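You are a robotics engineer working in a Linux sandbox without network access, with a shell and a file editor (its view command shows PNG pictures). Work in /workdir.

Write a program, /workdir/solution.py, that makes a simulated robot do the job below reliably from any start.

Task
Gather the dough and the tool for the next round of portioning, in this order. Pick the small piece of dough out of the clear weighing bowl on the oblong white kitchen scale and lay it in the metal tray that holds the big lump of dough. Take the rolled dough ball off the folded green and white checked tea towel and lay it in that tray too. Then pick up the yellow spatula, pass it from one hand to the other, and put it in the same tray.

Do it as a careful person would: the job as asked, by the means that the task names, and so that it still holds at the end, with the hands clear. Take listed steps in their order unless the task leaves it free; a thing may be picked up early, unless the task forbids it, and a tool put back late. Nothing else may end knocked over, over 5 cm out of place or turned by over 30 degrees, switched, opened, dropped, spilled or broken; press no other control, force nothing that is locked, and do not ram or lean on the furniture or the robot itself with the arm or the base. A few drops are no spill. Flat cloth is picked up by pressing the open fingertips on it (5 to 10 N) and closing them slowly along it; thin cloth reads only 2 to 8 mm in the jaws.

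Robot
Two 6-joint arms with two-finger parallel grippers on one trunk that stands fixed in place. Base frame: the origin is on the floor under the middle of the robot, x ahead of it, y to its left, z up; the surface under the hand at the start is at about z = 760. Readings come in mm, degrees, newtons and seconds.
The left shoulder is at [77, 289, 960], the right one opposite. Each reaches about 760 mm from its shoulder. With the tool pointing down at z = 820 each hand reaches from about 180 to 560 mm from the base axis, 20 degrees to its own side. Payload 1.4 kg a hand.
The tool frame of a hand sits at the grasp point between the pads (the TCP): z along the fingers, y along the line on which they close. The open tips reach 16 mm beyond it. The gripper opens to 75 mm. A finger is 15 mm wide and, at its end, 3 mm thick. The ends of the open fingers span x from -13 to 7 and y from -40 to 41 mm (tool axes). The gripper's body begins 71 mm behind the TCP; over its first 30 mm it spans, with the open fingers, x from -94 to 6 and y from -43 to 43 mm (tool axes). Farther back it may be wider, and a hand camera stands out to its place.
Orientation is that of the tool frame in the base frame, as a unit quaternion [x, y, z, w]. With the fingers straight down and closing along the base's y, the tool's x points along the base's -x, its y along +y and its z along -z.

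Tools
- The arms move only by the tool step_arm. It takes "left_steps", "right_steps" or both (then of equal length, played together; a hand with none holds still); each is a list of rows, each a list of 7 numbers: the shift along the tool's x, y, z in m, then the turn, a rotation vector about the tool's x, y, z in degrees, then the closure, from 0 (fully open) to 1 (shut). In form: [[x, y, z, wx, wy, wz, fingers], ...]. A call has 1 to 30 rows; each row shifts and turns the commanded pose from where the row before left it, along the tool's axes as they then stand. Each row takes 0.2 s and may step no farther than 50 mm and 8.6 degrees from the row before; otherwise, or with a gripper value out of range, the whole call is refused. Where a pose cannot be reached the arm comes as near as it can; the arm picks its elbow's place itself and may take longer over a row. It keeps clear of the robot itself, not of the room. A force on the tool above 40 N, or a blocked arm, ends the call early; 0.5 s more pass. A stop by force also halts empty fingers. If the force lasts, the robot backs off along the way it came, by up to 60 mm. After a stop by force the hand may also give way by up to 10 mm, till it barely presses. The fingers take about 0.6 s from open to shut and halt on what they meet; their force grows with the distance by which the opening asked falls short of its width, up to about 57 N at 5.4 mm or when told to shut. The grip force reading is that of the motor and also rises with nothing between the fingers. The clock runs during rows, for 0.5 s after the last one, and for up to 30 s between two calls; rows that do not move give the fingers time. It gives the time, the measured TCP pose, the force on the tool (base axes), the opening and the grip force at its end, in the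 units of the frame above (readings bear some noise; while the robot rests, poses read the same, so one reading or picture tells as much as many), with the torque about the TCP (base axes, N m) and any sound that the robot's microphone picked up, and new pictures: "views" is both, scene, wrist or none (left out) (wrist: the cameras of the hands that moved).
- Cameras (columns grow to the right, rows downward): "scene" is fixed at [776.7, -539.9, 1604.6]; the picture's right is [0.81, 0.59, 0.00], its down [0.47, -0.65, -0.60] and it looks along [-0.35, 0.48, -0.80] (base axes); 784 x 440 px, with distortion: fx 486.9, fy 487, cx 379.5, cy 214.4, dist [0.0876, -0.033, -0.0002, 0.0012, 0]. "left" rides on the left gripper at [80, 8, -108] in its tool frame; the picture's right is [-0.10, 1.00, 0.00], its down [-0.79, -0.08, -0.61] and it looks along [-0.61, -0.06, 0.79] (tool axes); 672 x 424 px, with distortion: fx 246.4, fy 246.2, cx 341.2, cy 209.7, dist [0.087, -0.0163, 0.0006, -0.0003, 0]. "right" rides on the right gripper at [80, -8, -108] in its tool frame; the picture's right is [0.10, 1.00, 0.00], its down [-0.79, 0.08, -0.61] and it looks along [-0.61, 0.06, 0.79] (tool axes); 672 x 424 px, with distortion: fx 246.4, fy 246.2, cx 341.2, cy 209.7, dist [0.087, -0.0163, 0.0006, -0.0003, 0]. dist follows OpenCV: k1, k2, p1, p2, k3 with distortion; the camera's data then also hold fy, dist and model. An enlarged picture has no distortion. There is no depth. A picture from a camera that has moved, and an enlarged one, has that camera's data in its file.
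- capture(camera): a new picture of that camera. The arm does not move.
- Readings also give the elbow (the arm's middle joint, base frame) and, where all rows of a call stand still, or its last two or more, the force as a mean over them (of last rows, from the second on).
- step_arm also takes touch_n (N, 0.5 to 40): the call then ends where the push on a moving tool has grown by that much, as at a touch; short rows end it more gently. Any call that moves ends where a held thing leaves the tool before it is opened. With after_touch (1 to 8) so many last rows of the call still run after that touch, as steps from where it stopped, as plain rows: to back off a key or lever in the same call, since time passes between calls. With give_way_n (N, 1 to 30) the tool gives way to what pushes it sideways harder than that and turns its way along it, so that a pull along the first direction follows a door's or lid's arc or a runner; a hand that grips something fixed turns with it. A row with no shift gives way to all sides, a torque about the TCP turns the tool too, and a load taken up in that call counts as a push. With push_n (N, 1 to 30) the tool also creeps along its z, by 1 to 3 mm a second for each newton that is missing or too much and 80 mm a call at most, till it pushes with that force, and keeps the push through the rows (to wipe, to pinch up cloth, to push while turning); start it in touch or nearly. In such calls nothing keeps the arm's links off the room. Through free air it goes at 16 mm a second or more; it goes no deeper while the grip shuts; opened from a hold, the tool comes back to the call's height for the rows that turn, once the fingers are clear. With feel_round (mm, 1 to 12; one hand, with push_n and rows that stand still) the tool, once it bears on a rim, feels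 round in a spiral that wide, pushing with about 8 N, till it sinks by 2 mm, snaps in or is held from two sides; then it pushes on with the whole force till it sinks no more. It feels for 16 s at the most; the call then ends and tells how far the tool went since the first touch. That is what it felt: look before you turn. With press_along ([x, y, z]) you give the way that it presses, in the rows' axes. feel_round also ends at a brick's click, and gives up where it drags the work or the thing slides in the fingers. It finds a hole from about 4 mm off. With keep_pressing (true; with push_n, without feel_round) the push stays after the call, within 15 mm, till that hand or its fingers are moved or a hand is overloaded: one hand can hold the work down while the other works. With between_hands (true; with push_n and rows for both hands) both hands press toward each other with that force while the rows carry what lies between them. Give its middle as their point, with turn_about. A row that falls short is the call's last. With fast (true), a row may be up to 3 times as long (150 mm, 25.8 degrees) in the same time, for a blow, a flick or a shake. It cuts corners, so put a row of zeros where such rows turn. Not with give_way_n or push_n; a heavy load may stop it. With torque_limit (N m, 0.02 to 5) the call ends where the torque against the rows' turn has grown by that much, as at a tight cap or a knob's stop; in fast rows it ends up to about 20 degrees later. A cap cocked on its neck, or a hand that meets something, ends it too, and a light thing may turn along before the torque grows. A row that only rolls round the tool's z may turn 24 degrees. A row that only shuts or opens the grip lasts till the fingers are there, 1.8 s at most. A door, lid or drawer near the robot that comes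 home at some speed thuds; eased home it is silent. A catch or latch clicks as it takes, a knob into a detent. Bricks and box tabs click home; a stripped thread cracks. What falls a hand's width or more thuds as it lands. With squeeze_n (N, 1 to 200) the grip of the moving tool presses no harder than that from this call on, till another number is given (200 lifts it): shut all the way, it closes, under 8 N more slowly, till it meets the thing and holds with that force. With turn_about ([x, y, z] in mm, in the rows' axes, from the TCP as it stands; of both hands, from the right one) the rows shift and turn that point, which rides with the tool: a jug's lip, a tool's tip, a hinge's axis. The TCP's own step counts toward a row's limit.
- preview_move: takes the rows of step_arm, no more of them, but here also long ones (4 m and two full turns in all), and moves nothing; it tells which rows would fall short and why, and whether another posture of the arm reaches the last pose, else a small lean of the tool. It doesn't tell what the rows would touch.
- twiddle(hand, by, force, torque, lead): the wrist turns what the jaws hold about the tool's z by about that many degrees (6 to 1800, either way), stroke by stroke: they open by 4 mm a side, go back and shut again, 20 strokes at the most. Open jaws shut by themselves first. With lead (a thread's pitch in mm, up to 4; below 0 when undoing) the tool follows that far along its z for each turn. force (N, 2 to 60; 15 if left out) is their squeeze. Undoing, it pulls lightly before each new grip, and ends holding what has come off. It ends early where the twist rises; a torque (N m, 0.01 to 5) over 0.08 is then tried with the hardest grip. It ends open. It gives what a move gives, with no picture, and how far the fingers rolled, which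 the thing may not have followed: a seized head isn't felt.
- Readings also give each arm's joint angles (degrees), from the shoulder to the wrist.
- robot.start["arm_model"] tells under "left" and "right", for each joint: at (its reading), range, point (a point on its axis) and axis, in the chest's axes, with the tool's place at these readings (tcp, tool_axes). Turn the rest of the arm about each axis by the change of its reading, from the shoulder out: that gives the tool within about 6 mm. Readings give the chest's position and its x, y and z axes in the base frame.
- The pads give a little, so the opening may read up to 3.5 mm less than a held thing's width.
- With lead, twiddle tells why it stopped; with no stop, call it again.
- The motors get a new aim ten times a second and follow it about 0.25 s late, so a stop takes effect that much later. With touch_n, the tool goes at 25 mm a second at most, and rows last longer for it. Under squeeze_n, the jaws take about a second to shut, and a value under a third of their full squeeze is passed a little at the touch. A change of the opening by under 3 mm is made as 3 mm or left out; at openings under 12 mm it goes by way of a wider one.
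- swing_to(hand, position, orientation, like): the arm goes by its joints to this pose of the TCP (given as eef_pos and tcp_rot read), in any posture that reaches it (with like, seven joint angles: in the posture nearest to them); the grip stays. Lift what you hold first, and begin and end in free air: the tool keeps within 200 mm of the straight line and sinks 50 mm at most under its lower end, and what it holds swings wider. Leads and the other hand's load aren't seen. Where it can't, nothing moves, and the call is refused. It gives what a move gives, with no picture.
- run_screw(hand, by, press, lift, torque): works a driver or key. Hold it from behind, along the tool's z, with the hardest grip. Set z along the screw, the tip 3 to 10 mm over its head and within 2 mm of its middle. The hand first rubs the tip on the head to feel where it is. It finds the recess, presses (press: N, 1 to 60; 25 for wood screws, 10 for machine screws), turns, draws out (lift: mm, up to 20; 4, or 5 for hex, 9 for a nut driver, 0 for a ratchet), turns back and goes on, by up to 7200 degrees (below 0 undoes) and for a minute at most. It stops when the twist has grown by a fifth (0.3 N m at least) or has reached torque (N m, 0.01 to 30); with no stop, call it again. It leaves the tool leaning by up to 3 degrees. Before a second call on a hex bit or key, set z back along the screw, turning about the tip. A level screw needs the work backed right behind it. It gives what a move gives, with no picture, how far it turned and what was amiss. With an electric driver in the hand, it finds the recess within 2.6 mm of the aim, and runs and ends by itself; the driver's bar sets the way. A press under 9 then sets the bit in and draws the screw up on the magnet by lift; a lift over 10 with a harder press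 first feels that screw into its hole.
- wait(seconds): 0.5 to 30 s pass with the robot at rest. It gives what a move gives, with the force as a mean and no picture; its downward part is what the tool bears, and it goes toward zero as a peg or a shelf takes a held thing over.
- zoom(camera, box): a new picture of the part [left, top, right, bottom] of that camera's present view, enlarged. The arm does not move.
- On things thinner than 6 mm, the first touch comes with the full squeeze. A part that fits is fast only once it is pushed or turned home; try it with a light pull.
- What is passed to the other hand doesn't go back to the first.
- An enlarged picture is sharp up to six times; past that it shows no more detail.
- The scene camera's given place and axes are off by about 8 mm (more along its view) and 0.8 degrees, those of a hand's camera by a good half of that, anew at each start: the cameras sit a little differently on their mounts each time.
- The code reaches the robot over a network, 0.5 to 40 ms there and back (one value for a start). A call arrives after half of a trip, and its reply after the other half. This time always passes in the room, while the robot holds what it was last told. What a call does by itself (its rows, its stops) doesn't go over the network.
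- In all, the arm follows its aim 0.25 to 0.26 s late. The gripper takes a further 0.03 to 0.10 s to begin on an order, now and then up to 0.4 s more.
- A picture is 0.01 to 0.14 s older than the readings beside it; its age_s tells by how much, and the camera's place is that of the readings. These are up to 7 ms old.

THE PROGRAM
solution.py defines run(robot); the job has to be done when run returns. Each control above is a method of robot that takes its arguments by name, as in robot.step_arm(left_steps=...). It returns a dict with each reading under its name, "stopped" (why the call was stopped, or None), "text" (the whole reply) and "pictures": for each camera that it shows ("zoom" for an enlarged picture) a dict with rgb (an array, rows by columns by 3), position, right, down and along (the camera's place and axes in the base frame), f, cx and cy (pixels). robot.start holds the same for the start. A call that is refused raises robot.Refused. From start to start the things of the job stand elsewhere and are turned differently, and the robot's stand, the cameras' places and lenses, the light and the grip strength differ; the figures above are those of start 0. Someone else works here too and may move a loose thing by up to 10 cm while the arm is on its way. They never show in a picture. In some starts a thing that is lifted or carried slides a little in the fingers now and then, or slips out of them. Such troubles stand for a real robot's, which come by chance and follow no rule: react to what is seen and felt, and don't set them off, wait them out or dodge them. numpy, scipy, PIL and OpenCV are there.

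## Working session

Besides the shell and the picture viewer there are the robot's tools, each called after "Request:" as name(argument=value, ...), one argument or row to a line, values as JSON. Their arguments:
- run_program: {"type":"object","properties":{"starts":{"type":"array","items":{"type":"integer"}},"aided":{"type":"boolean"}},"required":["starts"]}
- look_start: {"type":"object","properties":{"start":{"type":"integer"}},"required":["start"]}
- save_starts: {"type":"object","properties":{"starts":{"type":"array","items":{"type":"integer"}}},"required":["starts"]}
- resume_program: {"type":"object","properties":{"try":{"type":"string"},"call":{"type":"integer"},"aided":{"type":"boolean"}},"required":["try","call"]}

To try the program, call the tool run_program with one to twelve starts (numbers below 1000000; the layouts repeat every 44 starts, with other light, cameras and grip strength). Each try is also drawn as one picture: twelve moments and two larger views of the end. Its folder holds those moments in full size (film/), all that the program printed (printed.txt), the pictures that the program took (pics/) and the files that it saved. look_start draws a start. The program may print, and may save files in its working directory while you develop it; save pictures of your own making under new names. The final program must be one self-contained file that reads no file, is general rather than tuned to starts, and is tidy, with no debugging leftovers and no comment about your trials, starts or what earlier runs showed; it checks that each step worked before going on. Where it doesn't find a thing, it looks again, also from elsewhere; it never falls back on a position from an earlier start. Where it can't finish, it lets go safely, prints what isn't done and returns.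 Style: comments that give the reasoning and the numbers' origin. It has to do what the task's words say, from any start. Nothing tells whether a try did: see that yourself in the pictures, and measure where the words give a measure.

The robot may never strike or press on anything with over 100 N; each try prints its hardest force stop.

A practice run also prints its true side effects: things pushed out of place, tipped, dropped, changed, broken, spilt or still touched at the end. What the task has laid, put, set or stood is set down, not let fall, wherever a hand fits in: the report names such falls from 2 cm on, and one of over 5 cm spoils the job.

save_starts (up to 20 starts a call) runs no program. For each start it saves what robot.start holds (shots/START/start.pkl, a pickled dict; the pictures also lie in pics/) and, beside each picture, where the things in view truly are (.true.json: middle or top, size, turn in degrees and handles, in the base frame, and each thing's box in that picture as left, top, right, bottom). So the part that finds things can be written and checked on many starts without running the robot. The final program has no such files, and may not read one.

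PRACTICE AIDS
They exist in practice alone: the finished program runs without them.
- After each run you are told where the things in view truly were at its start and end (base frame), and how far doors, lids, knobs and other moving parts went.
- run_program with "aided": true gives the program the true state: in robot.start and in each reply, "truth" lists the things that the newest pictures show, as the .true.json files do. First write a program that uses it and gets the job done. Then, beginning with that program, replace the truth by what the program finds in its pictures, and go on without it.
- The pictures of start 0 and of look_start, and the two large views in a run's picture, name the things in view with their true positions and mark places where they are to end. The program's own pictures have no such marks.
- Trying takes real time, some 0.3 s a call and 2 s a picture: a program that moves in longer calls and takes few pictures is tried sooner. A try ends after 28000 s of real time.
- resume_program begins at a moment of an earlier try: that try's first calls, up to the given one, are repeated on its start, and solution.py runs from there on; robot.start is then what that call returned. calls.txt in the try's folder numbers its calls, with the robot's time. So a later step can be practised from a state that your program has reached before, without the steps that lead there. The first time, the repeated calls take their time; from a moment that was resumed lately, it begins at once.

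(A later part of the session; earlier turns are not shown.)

```bash
cd /workdir; cat src/e_eyes.py src/f_move.py
```

```text
# ---------------------------------------------------------------- looking

# The beam that carries the arms overhangs the table.
BEAM_FRONT, BEAM_END, BEAM_TOP = 157.0, 433.0, 853.0
BEAM = block((-76, BEAM_FRONT), (-BEAM_END, BEAM_END), (787, BEAM_TOP), step=25)


def off_beam(points):
    """How far points are from the beam or the space under it; below 0, how deep they are in."""
    beyond = np.stack([points[..., 0] - BEAM_FRONT, abs(points[..., 1]) - BEAM_END,
                       points[..., 2] - BEAM_TOP], -1)
    return np.linalg.norm(beyond.clip(0), axis=-1) + beyond.max(-1).clip(None, 0)


def behind_beam(cameras, points):
    """Whether the beam hides, or all but hides, each point from each of some places above."""
    away = cameras[:, None] - points
    return off_beam(points + away * (BEAM_TOP - points[:, 2:]) / away[..., 2:]) < 6


def on_towel(spot):
    """Whether green checks show on a ring round a bit of dough."""
    rings = spot.at(TOWEL + DOUGH_MIDDLE) + np.vstack([25 * CIRCLE, 30 * CIRCLE, 35 * CIRCLE])
    return spot.view.sample(spot.view.green, rings).mean() > 0.1


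def in_company(spot):
    """Whether a bit of dough is one of several, as are the balls in their tray."""
    place = spot.at(TRAY_FLOOR + DOUGH_MIDDLE)
    return sum(s.kind == "dough" and s.miss(place) < 90 for s in spot.view.spots) >= 3


class Eyes:
    """Takes the pictures and keeps the calibration up to date with them."""

    def __init__(self, robot, calibration, arms):
        self.robot, self.calibration, self.arms = robot, calibration, arms
        self.white = {name: white_of(p["rgb"]) for name, p in robot.start["pictures"].items()}

    def take(self, camera, picture=None, veil=None):
        """A new view (or one of a picture just taken), not yet used for the calibration."""
        if picture is None and camera in self.arms:
            self.arms[camera].rest()
        picture = picture or self.robot.capture(camera=camera)["pictures"][camera]
        joints = self.arms[camera].joints if camera in self.arms else None
        view = View(camera, joints, picture, self.white[camera])
        view.pose = self.calibration.camera(view)
        for hand, arm in self.arms.items():
            if camera in (hand, "scene"):
                for part in hand_parts(arm.opening):
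                    view.cover(view.hidden, placed(arm.pose, part))
        view.cover(view.hidden, BEAM)
        if veil is not None:
            view.unveil(veil)
        view.spots = dough_blobs(view) + towel_checks(view)
        return view

    def look(self, camera, veil=None):
        view = self.take(camera, veil=veil)
        self.calibration.sight(view)
        return view

    def refreshed(self, views):
        """Earlier views, placed by the calibration as it now stands."""
        for view in views:
            view.pose = self.calibration.camera(view)
        return views

    def learn(self, view):
        """Use a view of the undisturbed table, and make landmarks of what is new in it."""
        calibration = self.calibration
        view.pose = calibration.camera(view)
        rough = view.camera != "scene" and calibration.doubt(view.camera) > 2.5
        spatula = find_spatula(view, play=(5, 5, 20, 30, 30, 20) if rough else (1, 1, 20, 30, 30, 4))
        if spatula is not None and view.shows(placed(spatula, SPATULA_ENDS)).all():
            rays = unit((placed(spatula, SPATULA_ENDS) - view.pose[0]) @ view.pose[1])
            view.spots += [Spot(kind, view, ray) for kind, ray in zip(("blade", "ring"), rays)]
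        calibration.sight(view)
        if view.camera != "scene" and len(view.paired) < 2:
            return
        new = {}
        for spot in view.spots:
            level = self.level_of(spot)
            known = calibration.marks[[kind == spot.kind for kind in calibration.kinds]]
            if spot.whole and level and (spot.miss(known) > 16).all():
                new[calibration.add_mark(spot, *level)] = spot
        if new:
            calibration.sight(view, new)

    @staticmethod
    def level_of(spot):
        """A spot's level and the doubt in it, if its kind and surroundings tell them."""
        if spot.kind == "check":
            return TOWEL - 6, 2.0       # the cloth's middle lies lower than its folds
        if spot.kind != "dough":
            return SPATULA_LEVEL + SPATULA_ENDS[int(spot.kind == "ring"), 2], 0.8
        level = TRAY_FLOOR + DOUGH_MIDDLE
        if spot.slimness > 1.3 or not 11 < spot.size(level) < 16.5:
            return None
        if on_towel(spot):
            return TOWEL + DOUGH_MIDDLE, 1.5
        return (level, 1.0) if in_company(spot) else None

    def find_fingertips(self, views):
        """Fix the camera's place on its hand by the open fingers, which stay dark in all views."""
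        view, hand = views[0], views[0].camera
        brightest = np.max([v.grey / np.percentile(v.grey, 85) for v in views], 0).clip(0, 0.7)
        for sign in (-1, 1):
            view.pose = self.calibration.mounted(hand)
            points = finger(OPEN, sign)
            end = points[points[:, 2] > -12]
            tip = end[end[:, 2] > 5].mean(0)
            # The finger's end as it should look, drawn eight times as fine, and sought 24 px round.
            corner = view.pixels(tip).astype(int) - [14, 20]
            outline = cv2.convexHull(((view.pixels(end) - corner + 0.5) * 8).astype("i"))
            drawing = cv2.fillConvexPoly(np.ones((256, 224), np.float32), outline, 0)
            drawing = cv2.resize(drawing, (28, 32), interpolation=cv2.INTER_AREA)
            left, top = corner - 24
            window = brightest[top:top + 80, left:left + 76].astype(np.float32)
            match = cv2.matchTemplate(window, drawing, cv2.TM_CCOEFF_NORMED)
            _, likeness, _, best = cv2.minMaxLoc(ndimage.zoom(match, 193 / 49))
            if likeness > 0.8:
                seen = view.rays(view.pixels(tip) + np.array(best) / 4 - 24)[0]
                self.calibration.sight_own(hand, tip, seen)
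        self.refreshed(views)


# ---------------------------------------------------------------- moving

def dead_band(q):
    """By how many degrees friction keeps each joint behind its aim: up to 10 mm at the tips.

    Fitted to moves in free air, less 15 %, so that a joint rather stops short than overshoots.
    """
    return 0.85 * ([0.18, 0.17, 0.5, 0.2, 0.3, 0.27]
                   + abs(gravity_torques(q)) * [0, 0.07, 0.01, 0.13, 0, 0])


def between(hand, start, end, t):
    """The joints at the shares t of the way between two postures.

    The TCP goes round the arm's base, out and up at even rates, so it never sags on the way.
    """
    ends = forward_kinematics(hand, np.array([start, end]))[0] - arm_base(hand)
    polar = np.column_stack([atan2(ends[:, 1], ends[:, 0]), np.hypot(*ends.T[:2]), ends[:, 2]])
    azimuth, out, up = (polar[0] + np.outer(t, polar[1] - polar[0])).T
    places = arm_base(hand) + np.column_stack([out * cos(azimuth), out * sin(azimuth), up])
    rots = forward_kinematics(hand, start + np.outer(t, end - start))[1]
    q = inverse_kinematics(hand, (places, rots))
    # Out of reach the elbow stays bent; its neighbours make up for that, or the tips would dip.
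    q += np.outer((LOWEST[2] - 3 - q[:, 2]).clip(0), [0, -0.49, 1, -0.51, 0, 0])
    return q.clip(np.minimum(LOWEST - 3, start), np.maximum(HIGHEST + 3, start))


def steps_along(hand, path):
    """The shifts (m) and turns of step_arm's rows that lead the tool along a path of joints."""
    places, rots = forward_kinematics(hand, path)
    shifts, turns = chained(undone((places[:-1], rots[:-1])), (places[1:], rots[1:]))
    return np.hstack([shifts / 1000, Rotation.from_matrix(turns).as_rotvec(degrees=True)])


def rows_needed(steps, shift, angle):
    """How many rows of at most a shift and an angle each step takes."""
    return (np.linalg.norm(steps.reshape(-1, 2, 3), axis=2) / [shift / 1000, angle]).max(1)


class Arm:
    """One arm, moved by true poses."""

    def __init__(self, robot, calibration, hand):
        self.robot, self.calibration, self.hand = robot, calibration, hand
        self.joints, self.opening = joints_read(robot.start, hand), OPEN
        self.aim, self.closure = self.joints, 0.0      # what was last commanded
        self.lead = np.zeros(6)        # where each joint's aim is meant to be in its dead band
        self.borne = 0.0               # the upward force on the tool
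        self.load = None               # points of what it holds, in the tool frame
        self.stuck_in = []             # poses from which it couldn't go on

    @property
    def pose(self):
        return self.calibration.true_pose(self.hand, self.joints)

    def stuck(self, how):
        self.stuck_in.append(self.pose)
        return Trouble(f"the {self.hand} arm {how}")

    def spare(self, pose):
        return spare_travel(self.calibration.joints_for(self.hand, pose))

    def shifted(self, pose, shift=0.0):
        """The pose shifted, and tilted away from the arm's base as far as the reach requires."""
        x, y, _ = pose[0] - arm_base(self.hand)
        rots = turn(unit(np.array([y, -x, 0])), np.arange(0.0, 30)) @ pose[1]
        spare = self.spare((pose[0] + shift, rots))
        return pose[0] + shift, rots[np.minimum(spare, 0).argmax()]

    def above(self, pose, height):
        """A pose to come down from. Far out it lies a little inward, so that on the way down all
        joints keep turning one way, whatever small corrections are made."""
        stretch = np.interp(self.calibration.joints_for(self.hand, pose)[2], [50, 80], [0.3, 0])
        return self.shifted(pose, height * (Z - stretch * unit((pose[0] - arm_base(self.hand))
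                                                               * [1, 1, 0])))

    def play(self, aims, **options):
        """Command joints one after another, and rest a row, so that the arm has settled.

        Returns False if a row fell short, which ends the call.
        """
        path = [self.aim]
        for aim in (*aims, aims[-1]):  # a row may take 50 mm and 8.6 degrees
            parts = int(rows_needed(steps_along(self.hand, np.array([path[-1], aim])), 45, 8)[0])
            path += list(np.linspace(path[-1], aim, parts + 2)[1:])
        rows = [[*map(float, step), self.closure] for step in steps_along(self.hand, np.array(path))]
        for first in range(0, len(rows), 30):
            reply = self.robot.step_arm(**{self.hand + "_steps": rows[first:first + 30]}, **options)
            self.aim = self.joints = joints_read(reply, self.hand)
            self.opening = reply[self.hand + "_gripper_width"]
            self.borne = reply[self.hand + "_force"][2]
            if reply["stopped"]:
                raise self.stuck(f"was {reply['stopped']}")
            if any("out of reach" in key for key in reply):
                return False
        self.aim = self.trued(aims[-1])
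        return True

    def trued(self, aim):
        """The aim, corrected by where the joints have come to rest.

        Rows are relative, so the aim is only known to 1 mm and 0.1 degrees. At full stretch that
        is several degrees of the elbow, much more than the dead band leaves open.
        """
        steps = slopes(lambda q: steps_along(self.hand, np.array([aim, q]))[0], aim)
        doubt = np.linalg.inv(steps) * ([0.001] * 3 + [0.1] * 3)
        cov, band = doubt @ doubt.T, dead_band(aim)
        surprise = self.joints + self.lead * band - aim
        return aim + cov @ np.linalg.solve(cov + np.diag((0.7 * band) ** 2), surprise)

    def aims_to(self, end, pace):
        """Aims that bring the joints to end with the least jerk, since the soft arm rings.

        A joint that turns round only moves once its aim has crossed the dead band, so the aim
        jumps across. It never lies beyond the band, so what the tips meet is pressed lightly.
        """
        way = steps_along(self.hand, between(self.hand, self.joints, end, np.linspace(0, 1, 20)))
        t = np.linspace(0, 1, int(1.9 * rows_needed(way, pace, 2 + pace / 6).sum()) + 4)
        path = between(self.hand, self.joints, end, t ** 3 * (10 - 15 * t + 6 * t * t))
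        leads = [(self.aim - self.joints) / dead_band(self.joints)]
        for change, band in zip(np.diff(path, axis=0), dead_band(path[1:])):
            leads.append((leads[-1].clip(-1, 1) + 20 * change / band).clip(-1, 1))
        self.lead = leads[-1]
        return (path + leads * dead_band(path))[1:]

    def go(self, pose, pace=40.0):
        """Ease to a pose at up to pace mm a row."""
        end = between(self.hand, self.joints, self.calibration.joints_for(self.hand, pose), [1])[0]
        near = np.linalg.norm(self.calibration.true_pose(self.hand, end)[0] - pose[0]) < 8
        if not (near and any(self.play(self.aims_to(end, pace)) for _ in range(3))
                or self.miss(pose) < 8):
            raise self.stuck(f"can't reach {pose[0].round()}")

    def rest(self):
        """Stretched out, the hand still nods by up to 6 degrees as a move ends, but not 0.5 s on."""
        self.joints = joints_read(self.robot.wait(seconds=0.5), self.hand)

    def miss(self, pose):
        return np.linalg.norm(self.pose[0] - pose[0])

    def settle(self, pose, within=2.0):
        """Creep to a pose. Friction lets the arm stop some mm off, so try up to three times."""
        for _ in range(3):
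            self.go(pose, pace=8)
            if self.miss(pose) < within:
                break
        if self.miss(pose) > 10:
            raise self.stuck(f"is held up {self.miss(pose):.0f} mm short")

    def free_tips(self):
        """After a descent, rise until the tips bear on nothing, where they would drag.

        In free air, friction reads as up to 4 N after a descent, and about 1 N after a rise.
        """
        for friction in (4.5, 2.0, 2.0, 2.0):
            if self.borne < friction:
                break
            self.go(self.shifted(self.pose, 2.5 * Z), pace=8)

    def set_fingers(self, opening, **options):
        """Open or close to a width, and return the width at which the fingers stop."""
        self.closure = float(1 - min(opening, OPEN) / OPEN)
        self.play([self.aim] * 3, **options)
        return self.opening

    def presses(self):
        """Whether the fingers press on anything at all.

        The grip force reads 0.08 N (rms) while they are slack, and about 0.3 N on dough.
        """
        forces = (self.robot.wait(seconds=0.5)[self.hand + "_grasp_force"] for _ in range(8))
        return any(total > 8 * 0.16 ** 2 for total in itertools.accumulate(f * f for f in forces))

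    def open(self, opening=OPEN):
        self.load = None
        self.set_fingers(opening)


# ---------------------------------------------------------------- keeping clear

HAND = np.vstack(hand_parts(0.0))
SPREAD = np.zeros_like(HAND)           # how each point moves for a mm of opening
SPREAD[:2 * len(finger(0, 1)), 1] = np.repeat([0.5, -0.5], len(finger(0, 1)))
# The room that each point needs: the tips come close to the surface, while 2 degrees of doubt
# and the rims' own few mm make it a centimetre for the body.
NEEDS = np.interp(np.linalg.norm(HAND - TIP * Z, axis=1), [8, 30, 70], [1.0, 4.0, 10.0])


class Tray:
    """A tray's lie, and where there is dough in it (on a grid that moves with the tray)."""
    CELLS = np.column_stack(combinations(*[np.arange(-128.0, 129, 2)] * 2, [0.0]))

    def __init__(self, lie, views):
        self.lie, self.filled = lie, np.zeros(len(self.CELLS), bool)
        self.take_stock(views)

    def cells(self):
        return placed(level_pose(self.lie, TRAY_FLOOR + DOUGH_MIDDLE), self.CELLS)

    def take_stock(self, views):
        """Dough hides the floor behind it, so it counts where most views agree on it."""
        shown = np.array([view.shows(self.cells()) for view in views])
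        dough = np.array([view.sample(view.dough, self.cells()) for view in views]) * shown
        self.filled = np.where(shown.any(0), dough.sum(0) > 0.6 * shown.sum(0), self.filled)

    def stocked(self, point):
        """Whether there was dough at a point when stock was last taken."""
        return (np.linalg.norm((self.cells()[self.filled] - point)[:, :2], axis=1) < 6).any()

    def holds(self, points):
        return TRAY.share(*own_plane(self.lie, points)) < 0.97


class Room:
    """A map of how high things stand. The hands come from above, so nothing else is needed."""
    CORNER, CELL, SHAPE = np.array([-100.0, -900.0]), 2.0, (560, 900)
    REACHES = (0, 2, 4, 6, 10, 14, 18)         # the distances at which gap() feels sideways

    def __init__(self):
        self.trays, self.checks = [], np.zeros((0, 3))
        self.bowl = self.scale = None  # the bowl's lie, and the one it has in its place on the scale
        self.redraw()

    def index(self, points):
        x, y = np.moveaxis(np.rint((points[..., :2] - self.CORNER) / self.CELL).astype(int), -1, 0)
        return x.clip(0, self.SHAPE[0] - 1) * self.SHAPE[1] + y.clip(0, self.SHAPE[1] - 1)

    def widened(self, heights, reach):
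        disc = cv2.getStructuringElement(cv2.MORPH_ELLIPSE, (2 * int(reach / self.CELL) + 1,) * 2)
        return cv2.dilate(heights.reshape(self.SHAPE), disc).ravel()

    def redraw(self):
        grid = self.CORNER + self.CELL * np.column_stack(combinations(*map(np.arange, self.SHAPE)))
        heights = np.full(len(grid), TABLE, np.float32)

        def stand(where, level):
            np.maximum(heights, np.where(where, level, 0), out=heights)

        def near(points, reach):
            marked = np.zeros(len(grid), np.uint8)
            marked[self.index(points)] = 1
            return self.widened(marked, reach) > 0

        stand(off_beam(np.pad(grid, ((0, 0), (0, 1)))) < 4, BEAM_TOP)
        stand(near(self.checks, 30), TOWEL)
        for tray in self.trays:
            share = TRAY.share(*own_plane(tray.lie, grid))
            stand(share < 1.04, np.where(share < 0.89, TRAY_FLOOR, TRAY.level))
            stand(near(tray.cells()[tray.filled], 4), TRAY_FLOOR + 40)
        if self.bowl is not None:
            # The bowl's floor is flat to 0.62 of the rim and curves up from there. The scale
            # lies crosswise under it, and its keys stand out on one side or the other.
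            share = BOWL.share(*own_plane(self.bowl, grid))
            stand(share < 1.02, BOWL_FLOOR + np.interp(share, [0.62, 0.72, 0.8, 1], [0, 4, 15, 63]))
            x, y = own_plane(self.scale, grid)
            stand((abs(x) < 82) & (abs(y) < 140), SCALE)
        self.heights = [self.widened(heights, reach) for reach in self.REACHES]
        self.spaces = self.CELL * ndimage.distance_transform_edt(
            heights.reshape(self.SHAPE) <= TRAY_FLOOR).ravel()

    def level(self, points):
        return self.heights[0][self.index(points)]

    def space(self, points):
        """How far the bare table or tray floor extends round points."""
        return self.spaces[self.index(points)]

    def gap(self, points):
        """The points' distance from the things; below 0, how deep they are in them."""
        index, z = self.index(points), points[..., 2].astype(np.float32)
        gap = z - self.heights[0][index]
        for reach, heights in zip(self.REACHES[1:], self.heights[1:]):
            gap = np.minimum(gap, np.hypot(np.float32(reach), (z - heights[index]).clip(0)))
        return gap

    def crowding(self, arm, poses, opening):
        """By how much an arm's hand at each pose lacks the room that it needs.

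        The robot refuses to bring a hand within 8 mm of the beam or about 60 of a shoulder's axis,
        and goes by the readings.
        """
        points = HAND + np.multiply.outer(opening, SPREAD)
        lack = NEEDS - self.gap(placed(poses, points))
        if poses[0][..., 0].min() < BEAM_FRONT + 200:
            read = placed(forward_kinematics(arm.hand, arm.calibration.joints_for(arm.hand, poses)),
                          points)
            off_shoulder = np.linalg.norm((abs(read) - arm_base("left"))[..., :2], axis=-1)
            lack = np.max([lack, 11 - off_beam(read), 70 - off_shoulder], 0)
        return lack.max(-1).clip(0)


def cheapest(costs, surcharge):
    """The index and value of the least cost + surcharge(indices); the latter is slow and >= 0."""
    order = np.argsort(costs)[:np.isfinite(costs).sum()]
    best = (None, np.inf)
    for first in range(0, len(order), 200):
        batch = order[first:first + 200]
        if costs[batch[0]] >= best[1]:
            break
        totals = costs[batch] + surcharge(batch)
        if totals.min() < best[1]:
            best = (batch[totals.argmin()], totals.min())
    return best


def picked(poses, index):
    return poses[0][index], poses[1][index]


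def strain(arm, poses, least=0.0):
    """A cost for poses: none in mid range, some near a joint's limit, endless beyond.

    Those within 20 degrees of one in which the arm has got stuck cost more, so a retry differs.
    """
    spare = arm.spare(poses)
    stuck = sum((np.linalg.norm(poses[0] - place, axis=-1) < 130)
                & ((poses[1] * rot).sum((-1, -2)) > 1 + 2 * cos(20)) for place, rot in arm.stuck_in)
    return np.where(spare < least, np.inf, (1 - spare / 15).clip(0) * 1.5 + 4 * stuck)


def steepness(axes):
    """By how many degrees axes are off the level."""
    return np.degrees(np.arcsin(abs(axes[..., 2]).clip(0, 1)))


def travel(arm, room, goal):
    """Go to a pose: up as far as needed, across, and down. A load is carried low and slowly."""
    points = np.vstack([HAND + arm.opening * SPREAD] + [arm.load] * (arm.load is not None))
    start, ways = arm.pose, []
    for level in np.arange(min(start[0][2], goal[0][2]), TABLE + 290, 15):
        ends = [arm.shifted(pose, max(level - pose[0][2], 0) * Z) for pose in (start, goal)]
        joints = between(arm.hand, *(arm.calibration.joints_for(arm.hand, end) for end in ends),
                         np.linspace(0, 1, 40))
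        gap = room.gap(placed(arm.calibration.true_pose(arm.hand, joints), points)).min()
        ways.append((gap, ends))
        if gap >= 18:
            break
    up, over = max(ways, key=lambda way: way[0], default=(0, (start, goal)))[1]
    pace = 45 if arm.load is None else 30
    if up[0][2] > start[0][2] + 1:
        arm.go(up, pace / 2)
    arm.go(over, pace)
    if over[0][2] > goal[0][2] + 1:
        arm.go(goal, pace / 2)
```

```bash
cd /workdir; cat src/g_plan.py src/h_bench.py
```

```text
# ---------------------------------------------------------------- planning grips and places
# Costs are in mm of missing room, or what is judged to be as bad as that.

def plan_look(arm, own_view, points, level, tilts, lean=0.0, rolls=(0, -60, 60)):
    """The pose at a level from which a hand's camera sees points best: many, near, from above.

    The hand stays on this side of the points, since tall packets stand behind the things.
    """
    farthest = np.median(np.linalg.norm((points - arm_base(arm.hand))[:, :2], axis=1))
    azimuth, out, tilt, roll = combinations(
        np.arange(-75, 76, 5), np.arange(200, max(farthest, 260), 20), tilts, rolls)
    places = arm_base(arm.hand) * [1, 1, 0] + np.column_stack(
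        [out * cos(azimuth), out * sin(azimuth), level + 0 * out])
    poses = places, pointing(arm.hand, places, tilt, lean, roll)
    cameras = chained(poses, arm.calibration.mounted(arm.hand))
    away = points - cameras[0][:, None]
    shown = own_view.shows(placed(own_view.pose, away @ cameras[1]))
    shown &= ~behind_beam(cameras[0], points)
    # The errors of an unrolled hand are known best, so a roll has to gain a third.
    worth = (shown * -away[..., 2] / (away ** 2).sum(-1)).sum(1) / (1 + abs(roll) / 180)
    allowed = (arm.spare(poses) > 3) & ((places[:, 0] > 240) | (abs(places[:, 1]) > 480))
    return picked(poses, np.where(allowed, worth, -1).argmax())


PAD = np.array([-0.5, 0.0, 9.0])       # where dough sits best: its middle 7 mm in from the tips
DOUGH_RELEASE = 46.0                   # it bulges round the fingers' edges, and would catch on them
TIP_CORNERS = np.array([[-4.0, 0, TIP], [6.5, 0, TIP]])
STILL = np.zeros(3), np.eye(3)


def plan_dough_grip(arm, room, middle, radius, focus, motion=STILL):
    """The best pose and opening for taking a bit of dough, as (cost, pose, opening).

    Far out the fingers have to tilt to reach, and then the palm comes near the bowl's rim.
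    With a motion, the cost is what it would be once the dough and all round it have so moved.
    """
    heading, tilt, bank = combinations(np.arange(-120, 121, 5), np.arange(-36, 67, 3),
                                       np.arange(-20, 21, 5))
    x, y, _ = motion[1].T @ (placed(motion, middle[None])[0] - arm_base(arm.hand))
    rots = turn(Z, atan2(y, x) + heading) @ turn(X, bank) @ turn(Y, -tilt) @ DOWN
    closing = rots[:, :, 1]
    # Lengthwise or askew, a piece needs more opening and may twist out. Leave 7 mm a side.
    extra = 2 * (np.hypot(radius, closing @ focus) - radius)
    opening = 2 * radius + extra + 14
    # The tips must stay off the floor, or they drag: at most 8.5 mm under the middle, 6.5 on
    # cloth. Tilted tips reach lower, so the dough then sits less deep, towards their corner.
    sunk = ((6.5 if room.level(middle) == TOWEL else 8.5) - (opening / 2 + 2.6) * abs(closing[:, 2])
            + (rots[:, 2] @ (TIP_CORNERS - TIP_CORNERS[1]).T).min(1))
    inward = (PAD - TIP_CORNERS[1]) / 7
    depth = (sunk / (rots[:, 2] @ inward).clip(0.1)).clip(None, 7)
    poses = middle - rotated(rots, TIP_CORNERS[1] + np.outer(depth, inward)), rots
    costs = (strain(arm, chained(motion, poses)) + 0.02 * abs(tilt) + 0.05 * abs(bank)
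             + 0.004 * abs(heading) + 0.3 * extra + 0.3 * (7 - depth) ** 2)
    # The last look, from 28 mm higher, should show all of it.
    cameras = chained(poses, arm.calibration.mounted(arm.hand))[0] + 28 * Z
    costs += 5 * behind_beam(cameras, middle + radius * CIRCLE[::3]).any(1)
    best, cost = cheapest(costs, lambda i: room.crowding(arm, picked(poses, i), opening[i]))
    return (cost, None, None) if best is None else (cost, picked(poses, best), opening[best])


RIM_OPENING = 50.0
RIM_GRIP = np.array([-6.0, 0.0, -1.0])         # the middle of a finger's width, 17 mm from its tip


def motion_between(lie, goal):
    return chained(level_pose(goal, 0), undone(level_pose(lie, 0)))


def drawn_in(arm, room, yaw):
    """The bowl's lie 30 mm nearer to an arm. It still stands firm: the plate's radius is 53."""
    return np.r_[room.scale[:2] + 30 * unit(arm_base(arm.hand)[:2] - room.scale[:2]), yaw]


def plan_bowl_turn(arm, room, *dough):
    """The lie of the bowl, drawn in and turned, that makes dough easiest to take: (cost, lie)."""
    best = np.inf, None
    for angle in sorted(range(-105, 106, 15), key=abs):
        lie, cost = drawn_in(arm, room, room.scale[2] + angle), 0.04 * abs(angle)
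        if cost < best[0]:
            cost += plan_dough_grip(arm, room, *dough, motion_between(room.bowl, lie))[0]
        best = min(best, (cost, lie), key=lambda plan: plan[0])
    return best


def plan_stroke(arm, room, goal):
    """How to slide the bowl by its rim as far as one grip allows on the way to a lie.

    It is turned while drawn in, where more of the rim is within reach. Returns the tool's pose
    in the bowl's frame, the move of the tool that lifts it off the rim, and the lies to go through.
    """
    corners = [drawn_in(arm, room, lie[2]) for lie in (room.bowl, goal)]
    way = [room.bowl]
    for corner in corners * int(abs(goal[2] - room.bowl[2]) > 20) + [goal]:
        parts = int(np.ceil(np.linalg.norm(corner - way[-1]) / 16))
        way += list(np.linspace(way[-1], corner, parts + 1)[1:])
    # The fingers straddle the wall, which leans out by 24 degrees at the sides and 31 at the ends.
    # They come and go along its slope: along themselves they would meet the rim where it curves.
    which, flip, tilt = combinations(np.arange(0, len(BOWL.points), 2), [-90, 90],
                                     np.arange(-35, 11, 5))
    rim = np.column_stack([BOWL.points[which], np.full(len(which), BOWL.level)])
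    walls = turn(Z, BOWL.normals[which])
    walls = walls @ turn(Y, atan2((walls[:, :, 0] * rim).sum(1), 205))
    rots = walls @ turn(Z, flip) @ turn(Y, tilt) @ DOWN
    grips, rises = (rim - rots @ RIM_GRIP, rots), 45 * rotated(inverse(rots), walls[:, :, 2])
    poses = [chained(level_pose(lie, 0), grips) for lie in way]
    strains = np.array([np.maximum(strain(arm, pose), strain(arm, chained(pose, (rises, STILL[1]))))
                        for pose in poses])
    covered = np.minimum(np.linalg.norm(np.diff(way, axis=0), axis=1).cumsum(), 200)
    costs = (np.maximum.accumulate(strains)[1:] + 0.04 * abs(tilt + 15)
             + 0.2 * (200 - covered[:, None]))
    best, _ = cheapest(costs.min(0), lambda i: room.crowding(arm, picked(poses[0], i), RIM_OPENING))
    if best is None:
        raise Trouble("the bowl's rim is out of reach")
    return picked(grips, best), (rises[best], STILL[1]), way[1:costs[:, best].argmin() + 2]


def plan_dough_place(arm, room, tray, held_at, keep_free):
    """The best pose for laying down dough, held at a point of the tool, as (cost, pose)."""
    spots = placed(level_pose(tray.lie, TRAY_FLOOR + DOUGH_MIDDLE + 3.5), np.column_stack(
        combinations(*[np.arange(-100.0, 101, 10)] * 2, [0.0])))
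    space = room.space(spots)
    if keep_free is not None:
        space = np.minimum(space, np.linalg.norm(spots[:, None] - keep_free, axis=2).min(1))
    which, tilt, roll = combinations(np.flatnonzero(space > 16), np.arange(0, 61, 5),
                                     np.arange(-60, 61, 30))
    if not len(which):
        return np.inf, None
    rots = pointing(arm.hand, spots[which], tilt, 0.0, roll)
    poses = spots[which] - rots @ held_at, rots
    costs = (strain(arm, poses) + 0.03 * tilt + 0.1 * steepness(rots[:, :, 1])
             + 0.2 * (40 - space[which]).clip(0) + 0.003 * np.linalg.norm(
                 poses[0] - arm.pose[0], axis=1))
    best, cost = cheapest(costs, lambda i: room.crowding(arm, picked(poses, i), DOUGH_RELEASE))
    return cost, None if best is None else picked(poses, best)


# The handle is free from -16 to 64. One hand takes it by the blade, which is about the centre
# of mass, the other by the ring. Both close on its sides, one from each face of the spatula.
BY_BLADE, BY_RING = 0.0, 48.0
WIDE_PARTS = SPATULA[abs(SPATULA[:, 1]) > 7]
CLAMP = np.vstack([points[points[:, 2] > -30] for points in (finger(12, 1), finger(12, -1))])
HANDLE_OPENING, STANDOFF = 36.0, 55.0
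TIP_MIDDLE = np.array([1.0, 0.0, TIP])
OVER = turn(X, 180.0)


def backed(poses, distance):
    return poses[0] - distance * poses[1][..., 2], poses[1]


def handle_grips(along, yaw, tilt, lean, depth):
    """Tool poses in the spatula's frame: from above, with the tips depth past the handle's middle."""
    rots = turn(X, lean) @ turn(Z, yaw) @ turn(Y, tilt) @ DOWN
    # A tip is 10 mm wide; tilted or leant, its lowest corner is what counts.
    rise = 5 * abs(sin(tilt)) + 9 * abs(sin(lean)) - depth
    return np.column_stack([along + 0 * rise, 0 * rise, rise]) - rots @ TIP_MIDDLE, rots


def leeway(grips, points):
    """How far the fingers, shut on the handle in each of some grips, stay from points."""
    return cKDTree(points).query(placed(grips, CLAMP))[0].min(-1)


def plan_spatula_grip(arm, room, lying, along, yaw):
    """The best grip for taking the spatula up, as (cost, tool pose in the spatula's frame)."""
    tilt, lean = combinations(np.arange(-30, 51, 5), np.arange(-15, 16, 5))
    grips = handle_grips(along, yaw + 0 * tilt, tilt, lean, 3.5)
    poses = chained(lying, grips)
    costs = (strain(arm, poses) + 0.05 * abs(tilt) + 0.4 * abs(lean)
             + 0.5 * (7 - leeway(grips, WIDE_PARTS)).clip(0))
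    # The tips are meant to touch, so judge the room from a little higher.
    best, cost = cheapest(costs, lambda i: room.crowding(
        arm, (poses[0][i] + 3 * Z, poses[1][i]), HANDLE_OPENING))
    return cost, None if best is None else picked(grips, best)


def plan_spatula_press(arm, room, lying):
    """The best way to put the shut fingertips on the spatula, as (cost, tool pose in its frame)."""
    along, across, yaw, tilt = combinations(np.arange(-75.0, 80, 15), [-10, 0, 10],
                                            np.arange(0, 360, 15), np.arange(-20, 41, 10))
    rots = turn(Z, yaw) @ turn(Y, tilt) @ DOWN
    presses = np.column_stack([along, across, 0 * along]) - rots @ TIP_MIDDLE, rots
    poses = chained(lying, presses)
    edge = np.where(along < -25, 20, 6) - abs(across)  # the blade is the easiest to hit
    costs = strain(arm, poses) + 0.05 * abs(tilt) + np.where(edge > 0, 0.2 * (20 - edge), np.inf)
    best, cost = cheapest(costs, lambda i: room.crowding(arm, picked(poses, i), 0.0))
    return cost, None if best is None else picked(presses, best)


def spatula_beds(room, tray):
    """The poses in which the spatula fits on the tray's bare floor, and their costs."""
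    x, y, yaw = combinations(*[np.arange(-104.0, 105, 13)] * 2, np.arange(0, 360, 15))
    beds = chained(level_pose(tray.lie, TRAY_FLOOR + 3.5),
                   (np.column_stack([x, y, 0 * x]), turn(Z, yaw)))
    outline = placed(beds, SPATULA[SPATULA[:, 2] < -3])
    inside = tray.holds(outline.reshape(-1, 3)).reshape(outline.shape[:2])
    space = (inside * room.space(outline)).min(1)
    return picked(beds, space > 3), 0.3 * (20 - space[space > 3]).clip(0)


def plan_spatula_place(arm, room, beds, grip):
    """The best pose of the hand for laying the spatula down, as (cost, pose).

    Held from below, it is laid face down. Far out the hand has to lean, and sets the blade
    down on an edge, which leaves it 10 mm to tip at the most.
    """
    if not len(beds[1]):
        return np.inf, None
    which, roll = combinations(np.arange(len(beds[1])), np.arange(-30, 31, 10))
    lying = chained(picked(beds[0], which), (np.zeros(3), turn(X, roll + 180 * (grip[1][2, 2] > 0))))
    tips = np.column_stack(combinations([-4, 6.5], [-13, 13], [TIP]))
    blade = np.column_stack(combinations([-50], [-20, 20], [-2.5, 2.5]))
    lowest = placed(lying, np.vstack([placed(grip, tips), blade]))[..., 2].min(1)
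    poses = chained((lying[0] + np.outer(TRAY_FLOOR - lowest, Z), lying[1]), grip)
    costs = strain(arm, poses) + beds[1][which] + 0.12 * abs(roll)
    best, cost = cheapest(costs, lambda i: room.crowding(arm, (poses[0][i] + 3 * Z, poses[1][i]), 20.0))
    return cost, None if best is None else picked(poses, best)


def taking_grips(giving):
    """Grips from the other face, with the tips 5 mm past the handle, as (cost, grip).

    One camera tells the distance to 5 mm only, so the fingers keep as far as they can from the
    blade, the ring and, with 4 mm more, the giving fingers.
    """
    face = np.zeros(3), OVER if giving[1][2, 2] < 0 else np.eye(3)
    along = np.arange(-8.0, 60, 2)
    for yaw, tilt in itertools.product([0, 180], range(-20, 41, 10)):
        grips = chained(face, handle_grips(along, yaw + 0 * along, tilt + 0 * along, 0 * along, 8.5))
        free = np.minimum(leeway(grips, WIDE_PARTS), leeway(grips, placed(giving, CLAMP)) - 4)
        grip = picked(grips, free.argmax())
        # The camera sees 90 mm of the spatula on its own side of the fingers, 170 mm beyond.
        blind = grip[0][0] > 20 and grip[1][0, 0] < 0
        if free.max() > 8:
            yield 0.02 * abs(tilt) + 0.4 * max(15 - free.max(), 0) + blind, grip


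def plan_meeting(giver, taker, room, giving, taking):
    """Where the hands meet, face to face in front of the robot: (cost, the spatula's pose)."""
    x, y, z, swing, dip, spin = combinations(
        np.arange(300, 501, 50), np.arange(-120, 121, 60), [100, 135, 170],
        *[np.arange(-40, 41, 20)] * 2, np.arange(0, 360, 30))
    rots = turn(Z, swing) @ turn(X, dip - 90 * SIDE[giver.hand]) @ turn(Z, spin)
    meetings = np.column_stack([x, y, TABLE + z]), rots @ OVER if giving[1][2, 2] > 0 else rots
    costs = 0.02 * (z - 100) + 0.01 * (abs(swing) + abs(dip)) + 0.005 * (abs(y) + abs(x - 350))
    stops = [(arm, backed(grip, back)) for arm, grip in ((giver, giving), (taker, taking))
             for back in (0, STANDOFF)]
    for arm, grip in stops:
        left = np.isfinite(costs)
        if left.any():
            costs[left] += strain(arm, chained(picked(meetings, left), grip), least=4)

    def crowding(i):                   # with 25 mm to spare below, since the hands swing in
        lower = meetings[0][i] - 25 * Z, meetings[1][i]
        return (10 - room.gap(placed(lower, SPATULA)).min(1)).clip(0) + sum(
            room.crowding(arm, chained(lower, grip), OPEN) for arm, grip in stops)

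    best, cost = cheapest(costs, crowding)
    return cost, None if best is None else picked(meetings, best)


def plan_pass(room, beds, givings):
    """The best of some (cost, giver, taker, giving grip), with all that follows from it.

    Returns the giver, its grip, the taker's grip and the spatula's pose where they meet.
    """
    options = [(cost + more, giver, taker, giving, taking) for cost, giver, taker, giving in givings
               if giving is not None for more, taking in taking_grips(giving)]
    least, best = np.inf, None
    for cost, giver, taker, giving, taking in sorted(options, key=lambda option: option[0]):
        if cost + 2 < least:           # no meeting is free, so don't hunt for gains under 2
            cost += plan_spatula_place(taker, room, beds, taking)[0]
        if cost + 2 < least:
            more, meeting = plan_meeting(giver, taker, room, giving, taking)
            if cost + more < least:
                least, best = cost + more, (giver, giving, taking, meeting)
    if least > 30:
        raise Trouble("the hands can't both pass the spatula on and reach the tray with it")
    return best


# ---------------------------------------------------------------- getting to know the table

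# Level, tilts, lean and roll of the looks that calibrate a hand. They differ in every wrist joint,
# and keep the tips 60 mm above the bowl, the tallest thing within reach.
STANCES = [(TABLE + 210, (0, 10), 0, [0]), (TABLE + 180, (20, 30), 15, [45]),
           (TABLE + 180, (10, 20, 30), -15, [-45]), (TABLE + 240, (20, 30, 40), 0, [0]),
           (TABLE + 180, (0, 10, 20), 0, [80]), (TABLE + 180, (0, 10, 20), 0, [-80])]


class Bench:
    """The arms, the cameras and what is known about the table."""

    def __init__(self, robot):
        self.calibration = Calibration(robot.start)
        self.arms = {hand: Arm(robot, self.calibration, hand) for hand in SIDE}
        self.eyes = Eyes(robot, self.calibration, self.arms)
        self.room, self.tray = Room(), None
        self.first = {name: self.eyes.take(name, picture)
                      for name, picture in robot.start["pictures"].items()}
        self.views = []                # those of the survey

    def other(self, arm):
        return self.arms[OTHER[arm.hand]]

    @staticmethod
    def parking(arm):
        """Out to the side and up: clear of the other arm's way and of the scene camera's view."""
        place = arm_base(arm.hand) + [163, 163 * SIDE[arm.hand], 60]
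        return place, pointing(arm.hand, place)

    def parked(self, arm):
        return arm.miss(self.parking(arm)) < 40

    def park(self, *arms):
        for arm in arms:
            if not self.parked(arm):
                travel(arm, self.room, self.parking(arm))
                if arm.load is None and arm.closure:
                    arm.open()

    def move(self, arm, pose):
        self.park(self.other(arm))
        travel(arm, self.room, pose)

    def withdraw(self):
        """After a mishap, draw the empty hands out of whatever they are near."""
        for arm in self.arms.values():
            if arm.load is None and not self.parked(arm):
                arm.open(max(arm.opening, HANDLE_OPENING))
                arm.go(backed(arm.pose, 25), pace=10)
                self.park(arm)

    def overview(self):
        self.park(*self.arms.values())
        return self.eyes.look("scene")

    def look_at(self, arm, place, radius, height=165, veil=None):
        """A view from above of a place, and as far as possible of a circle round it."""
        points = place + np.vstack([radius * CIRCLE, 30 * CIRCLE, 15 * CIRCLE])
        self.move(arm, plan_look(arm, self.first[arm.hand], points, TABLE + height, range(0, 51, 10)))
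        return self.eyes.look(arm.hand, veil)

    def look_round(self, near=None):
        """Views from one place after another, for as long as they are asked for."""
        yield self.overview()
        sweep = [(arm, arm_base(arm.hand) * [1, 1, 0] + [out * cos(a), out * sin(a), TABLE])
                 for arm in self.arms.values() for out in (330, 560) for a in (-60, -20, 20, 60)]
        if near is not None:
            sweep.sort(key=lambda stop: np.linalg.norm(stop[1] - near))
            sweep = [(sweep[0][0], near)] + sweep[:5]
        for arm, place in sweep:
            yield self.look_at(arm, place, 130)

    def calibrate(self):
        """Let each hand look at the landmarks until its errors are known."""
        self.park(*self.arms.values())
        self.views.append(self.eyes.take("scene"))
        self.eyes.learn(self.views[0])
        if len(self.calibration.marks) < 5:
            raise Trouble("the scene camera shows neither the towel nor the dough balls")
        # Balls that merge in the scene's picture are worth a look too. The hand that is nearer
        # goes first, and finds more landmarks for the other.
        dough = [spot.at(TRAY_FLOOR) for spot in self.views[0].spots if spot.kind == "dough"]
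        for hand in sorted(SIDE, key=lambda hand: -SIDE[hand] * self.calibration.marks[:, 1].mean()):
            arm, views, fresh = self.arms[hand], [], [self.first[hand]]
            for stance in STANCES:
                sights = np.vstack([self.calibration.marks, *dough])
                self.move(arm, plan_look(arm, self.first[hand], sights, *stance))
                fresh.append(self.eyes.take(hand))
                if not views and len(fresh) < 4:
                    continue
                if not views:
                    self.eyes.find_fingertips(fresh)
                for view in sorted(fresh, key=lambda v: -sum(spot.whole for spot in v.spots)):
                    self.eyes.learn(view)
                views, fresh = views + fresh, []
                if sum(len(view.paired) >= 5 for view in views) >= 3:
                    break
            if self.calibration.doubt(hand) > 2.5:
                raise Trouble(f"the {hand} hand's camera recognises nothing on the table")
            self.views += views
        self.eyes.refreshed(self.views)

    def search(self, what, find):
        """What find(views) makes of the survey's views, with more of them if it needs more."""
        more = self.look_round()
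        while (found := find(self.views)) is None:
            self.views.append(next(more, None))
            if self.views[-1] is None:
                raise Trouble(f"{what} is nowhere to be seen")
        return found

    def survey(self):
        self.calibrate()
        self.tray = self.search("the tray with the lump of dough", find_work_tray)
        self.room.trays = [self.tray]
        marks, kinds = self.calibration.marks, np.array(self.calibration.kinds)
        balls = marks[(kinds == "dough") & (marks[:, 2] < TOWEL + 5) & ~self.tray.holds(marks)]
        if len(balls) > 3:
            self.room.trays += filter(None, [find_tray(self.views, np.median(balls, 0))])
        self.room.checks = marks[kinds == "check"]
        self.room.redraw()

    def loose_dough(self, view):
        """The bits of dough within reach that are no part of a tray's stock, as (blob, middle)."""
        for blob in view.spots:
            if blob.kind != "dough":
                continue
            middle, bowl = blob.at(BOWL_FLOOR + DOUGH_MIDDLE), self.room.bowl
            reach = min(np.linalg.norm((middle - arm_base(hand))[:2]) for hand in SIDE)
            if bowl is None or BOWL.share(*own_plane(bowl, middle)) > 0.8:
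                middle = blob.at((TOWEL if on_towel(blob) else TRAY_FLOOR) + DOUGH_MIDDLE)
            # A ball's radius is 13 mm, a piece's 11 to 16. The bowl's rim may hide half of it,
            # and a grip may spread it.
            if reach < 740 and 7 < blob.size(middle[2]) < 27 and not any(
                    tray.stocked(middle) for tray in self.room.trays):
                yield blob, middle

    def bowl_round(self, view, place):
        """The lie of a bowl round a place, and its rim's score if it stands clear of the trays."""
        lie, score = BOWL.fit([view], place, 85)
        return lie, score * all(TRAY.share(*own_plane(tray.lie, lie)) > 1.3
                                for tray in self.room.trays)

    def find_bowl(self, views):
        """The bowl's lie, and the place of the piece that lies alone in it."""
        for view in views:
            found = []
            for blob, middle in self.loose_dough(view):
                place = blob.at(BOWL_FLOOR + DOUGH_MIDDLE)
                if (steepness(unit(place - view.pose[0])) > 20 and not on_towel(blob)
                        and not in_company(blob) and not self.tray.holds(middle)):
                    found.append((*self.bowl_round(view, place), place))
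            lie, score, place = max(found, key=lambda f: f[1], default=(None, 0, None))
            if score > 0.3:            # the clear rim scores from 0.33 to 0.73
                return lie, place
        return None

    def find_ball(self, views):
        return next((middle for view in views for blob, middle in self.loose_dough(view)
                     if on_towel(blob)), None)

    def tray_has_moved(self, views):
        """Check the work tray's lie, and follow it if its rim shows clearly better elsewhere."""
        stayed = TRAY.fit(views, self.tray.lie, 4)[1]
        lie, score = TRAY.follow(views, self.tray.lie, 110)
        if score < max(0.35, 1.5 * stayed):
            return False
        self.tray.lie = lie
        self.room.redraw()
        return True


def find_tray(views, inside):
    """The tray round a point. A true rim scores over 0.5, chance edges under 0.4."""
    for view in views:
        lie, score = TRAY.fit([view], inside, 125)
        if score > 0.42:
            return Tray(lie, views)
    return None


def find_work_tray(views):
    """The tray round the lump, the only dough that covers a disc of 20 mm radius in all views."""
    x, y = np.meshgrid(np.arange(50.0, 900, 3), np.arange(-800.0, 800, 3))
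    points = np.stack([x, y, 0 * x + TRAY_FLOOR + 15], -1)
    shown = np.array([view.shows(points) for view in views])
    dough = np.array([view.sample(ndimage.binary_closing(view.dough, iterations=2), points)
                      for view in views]) * shown
    radii = 3 * ndimage.distance_transform_edt((dough.sum(0) > 0.75 * shown.sum(0))
                                               & (shown.sum(0) >= 2))
    return find_tray(views, points[radii == radii.max()][0]) if radii.max() > 20 else None
```

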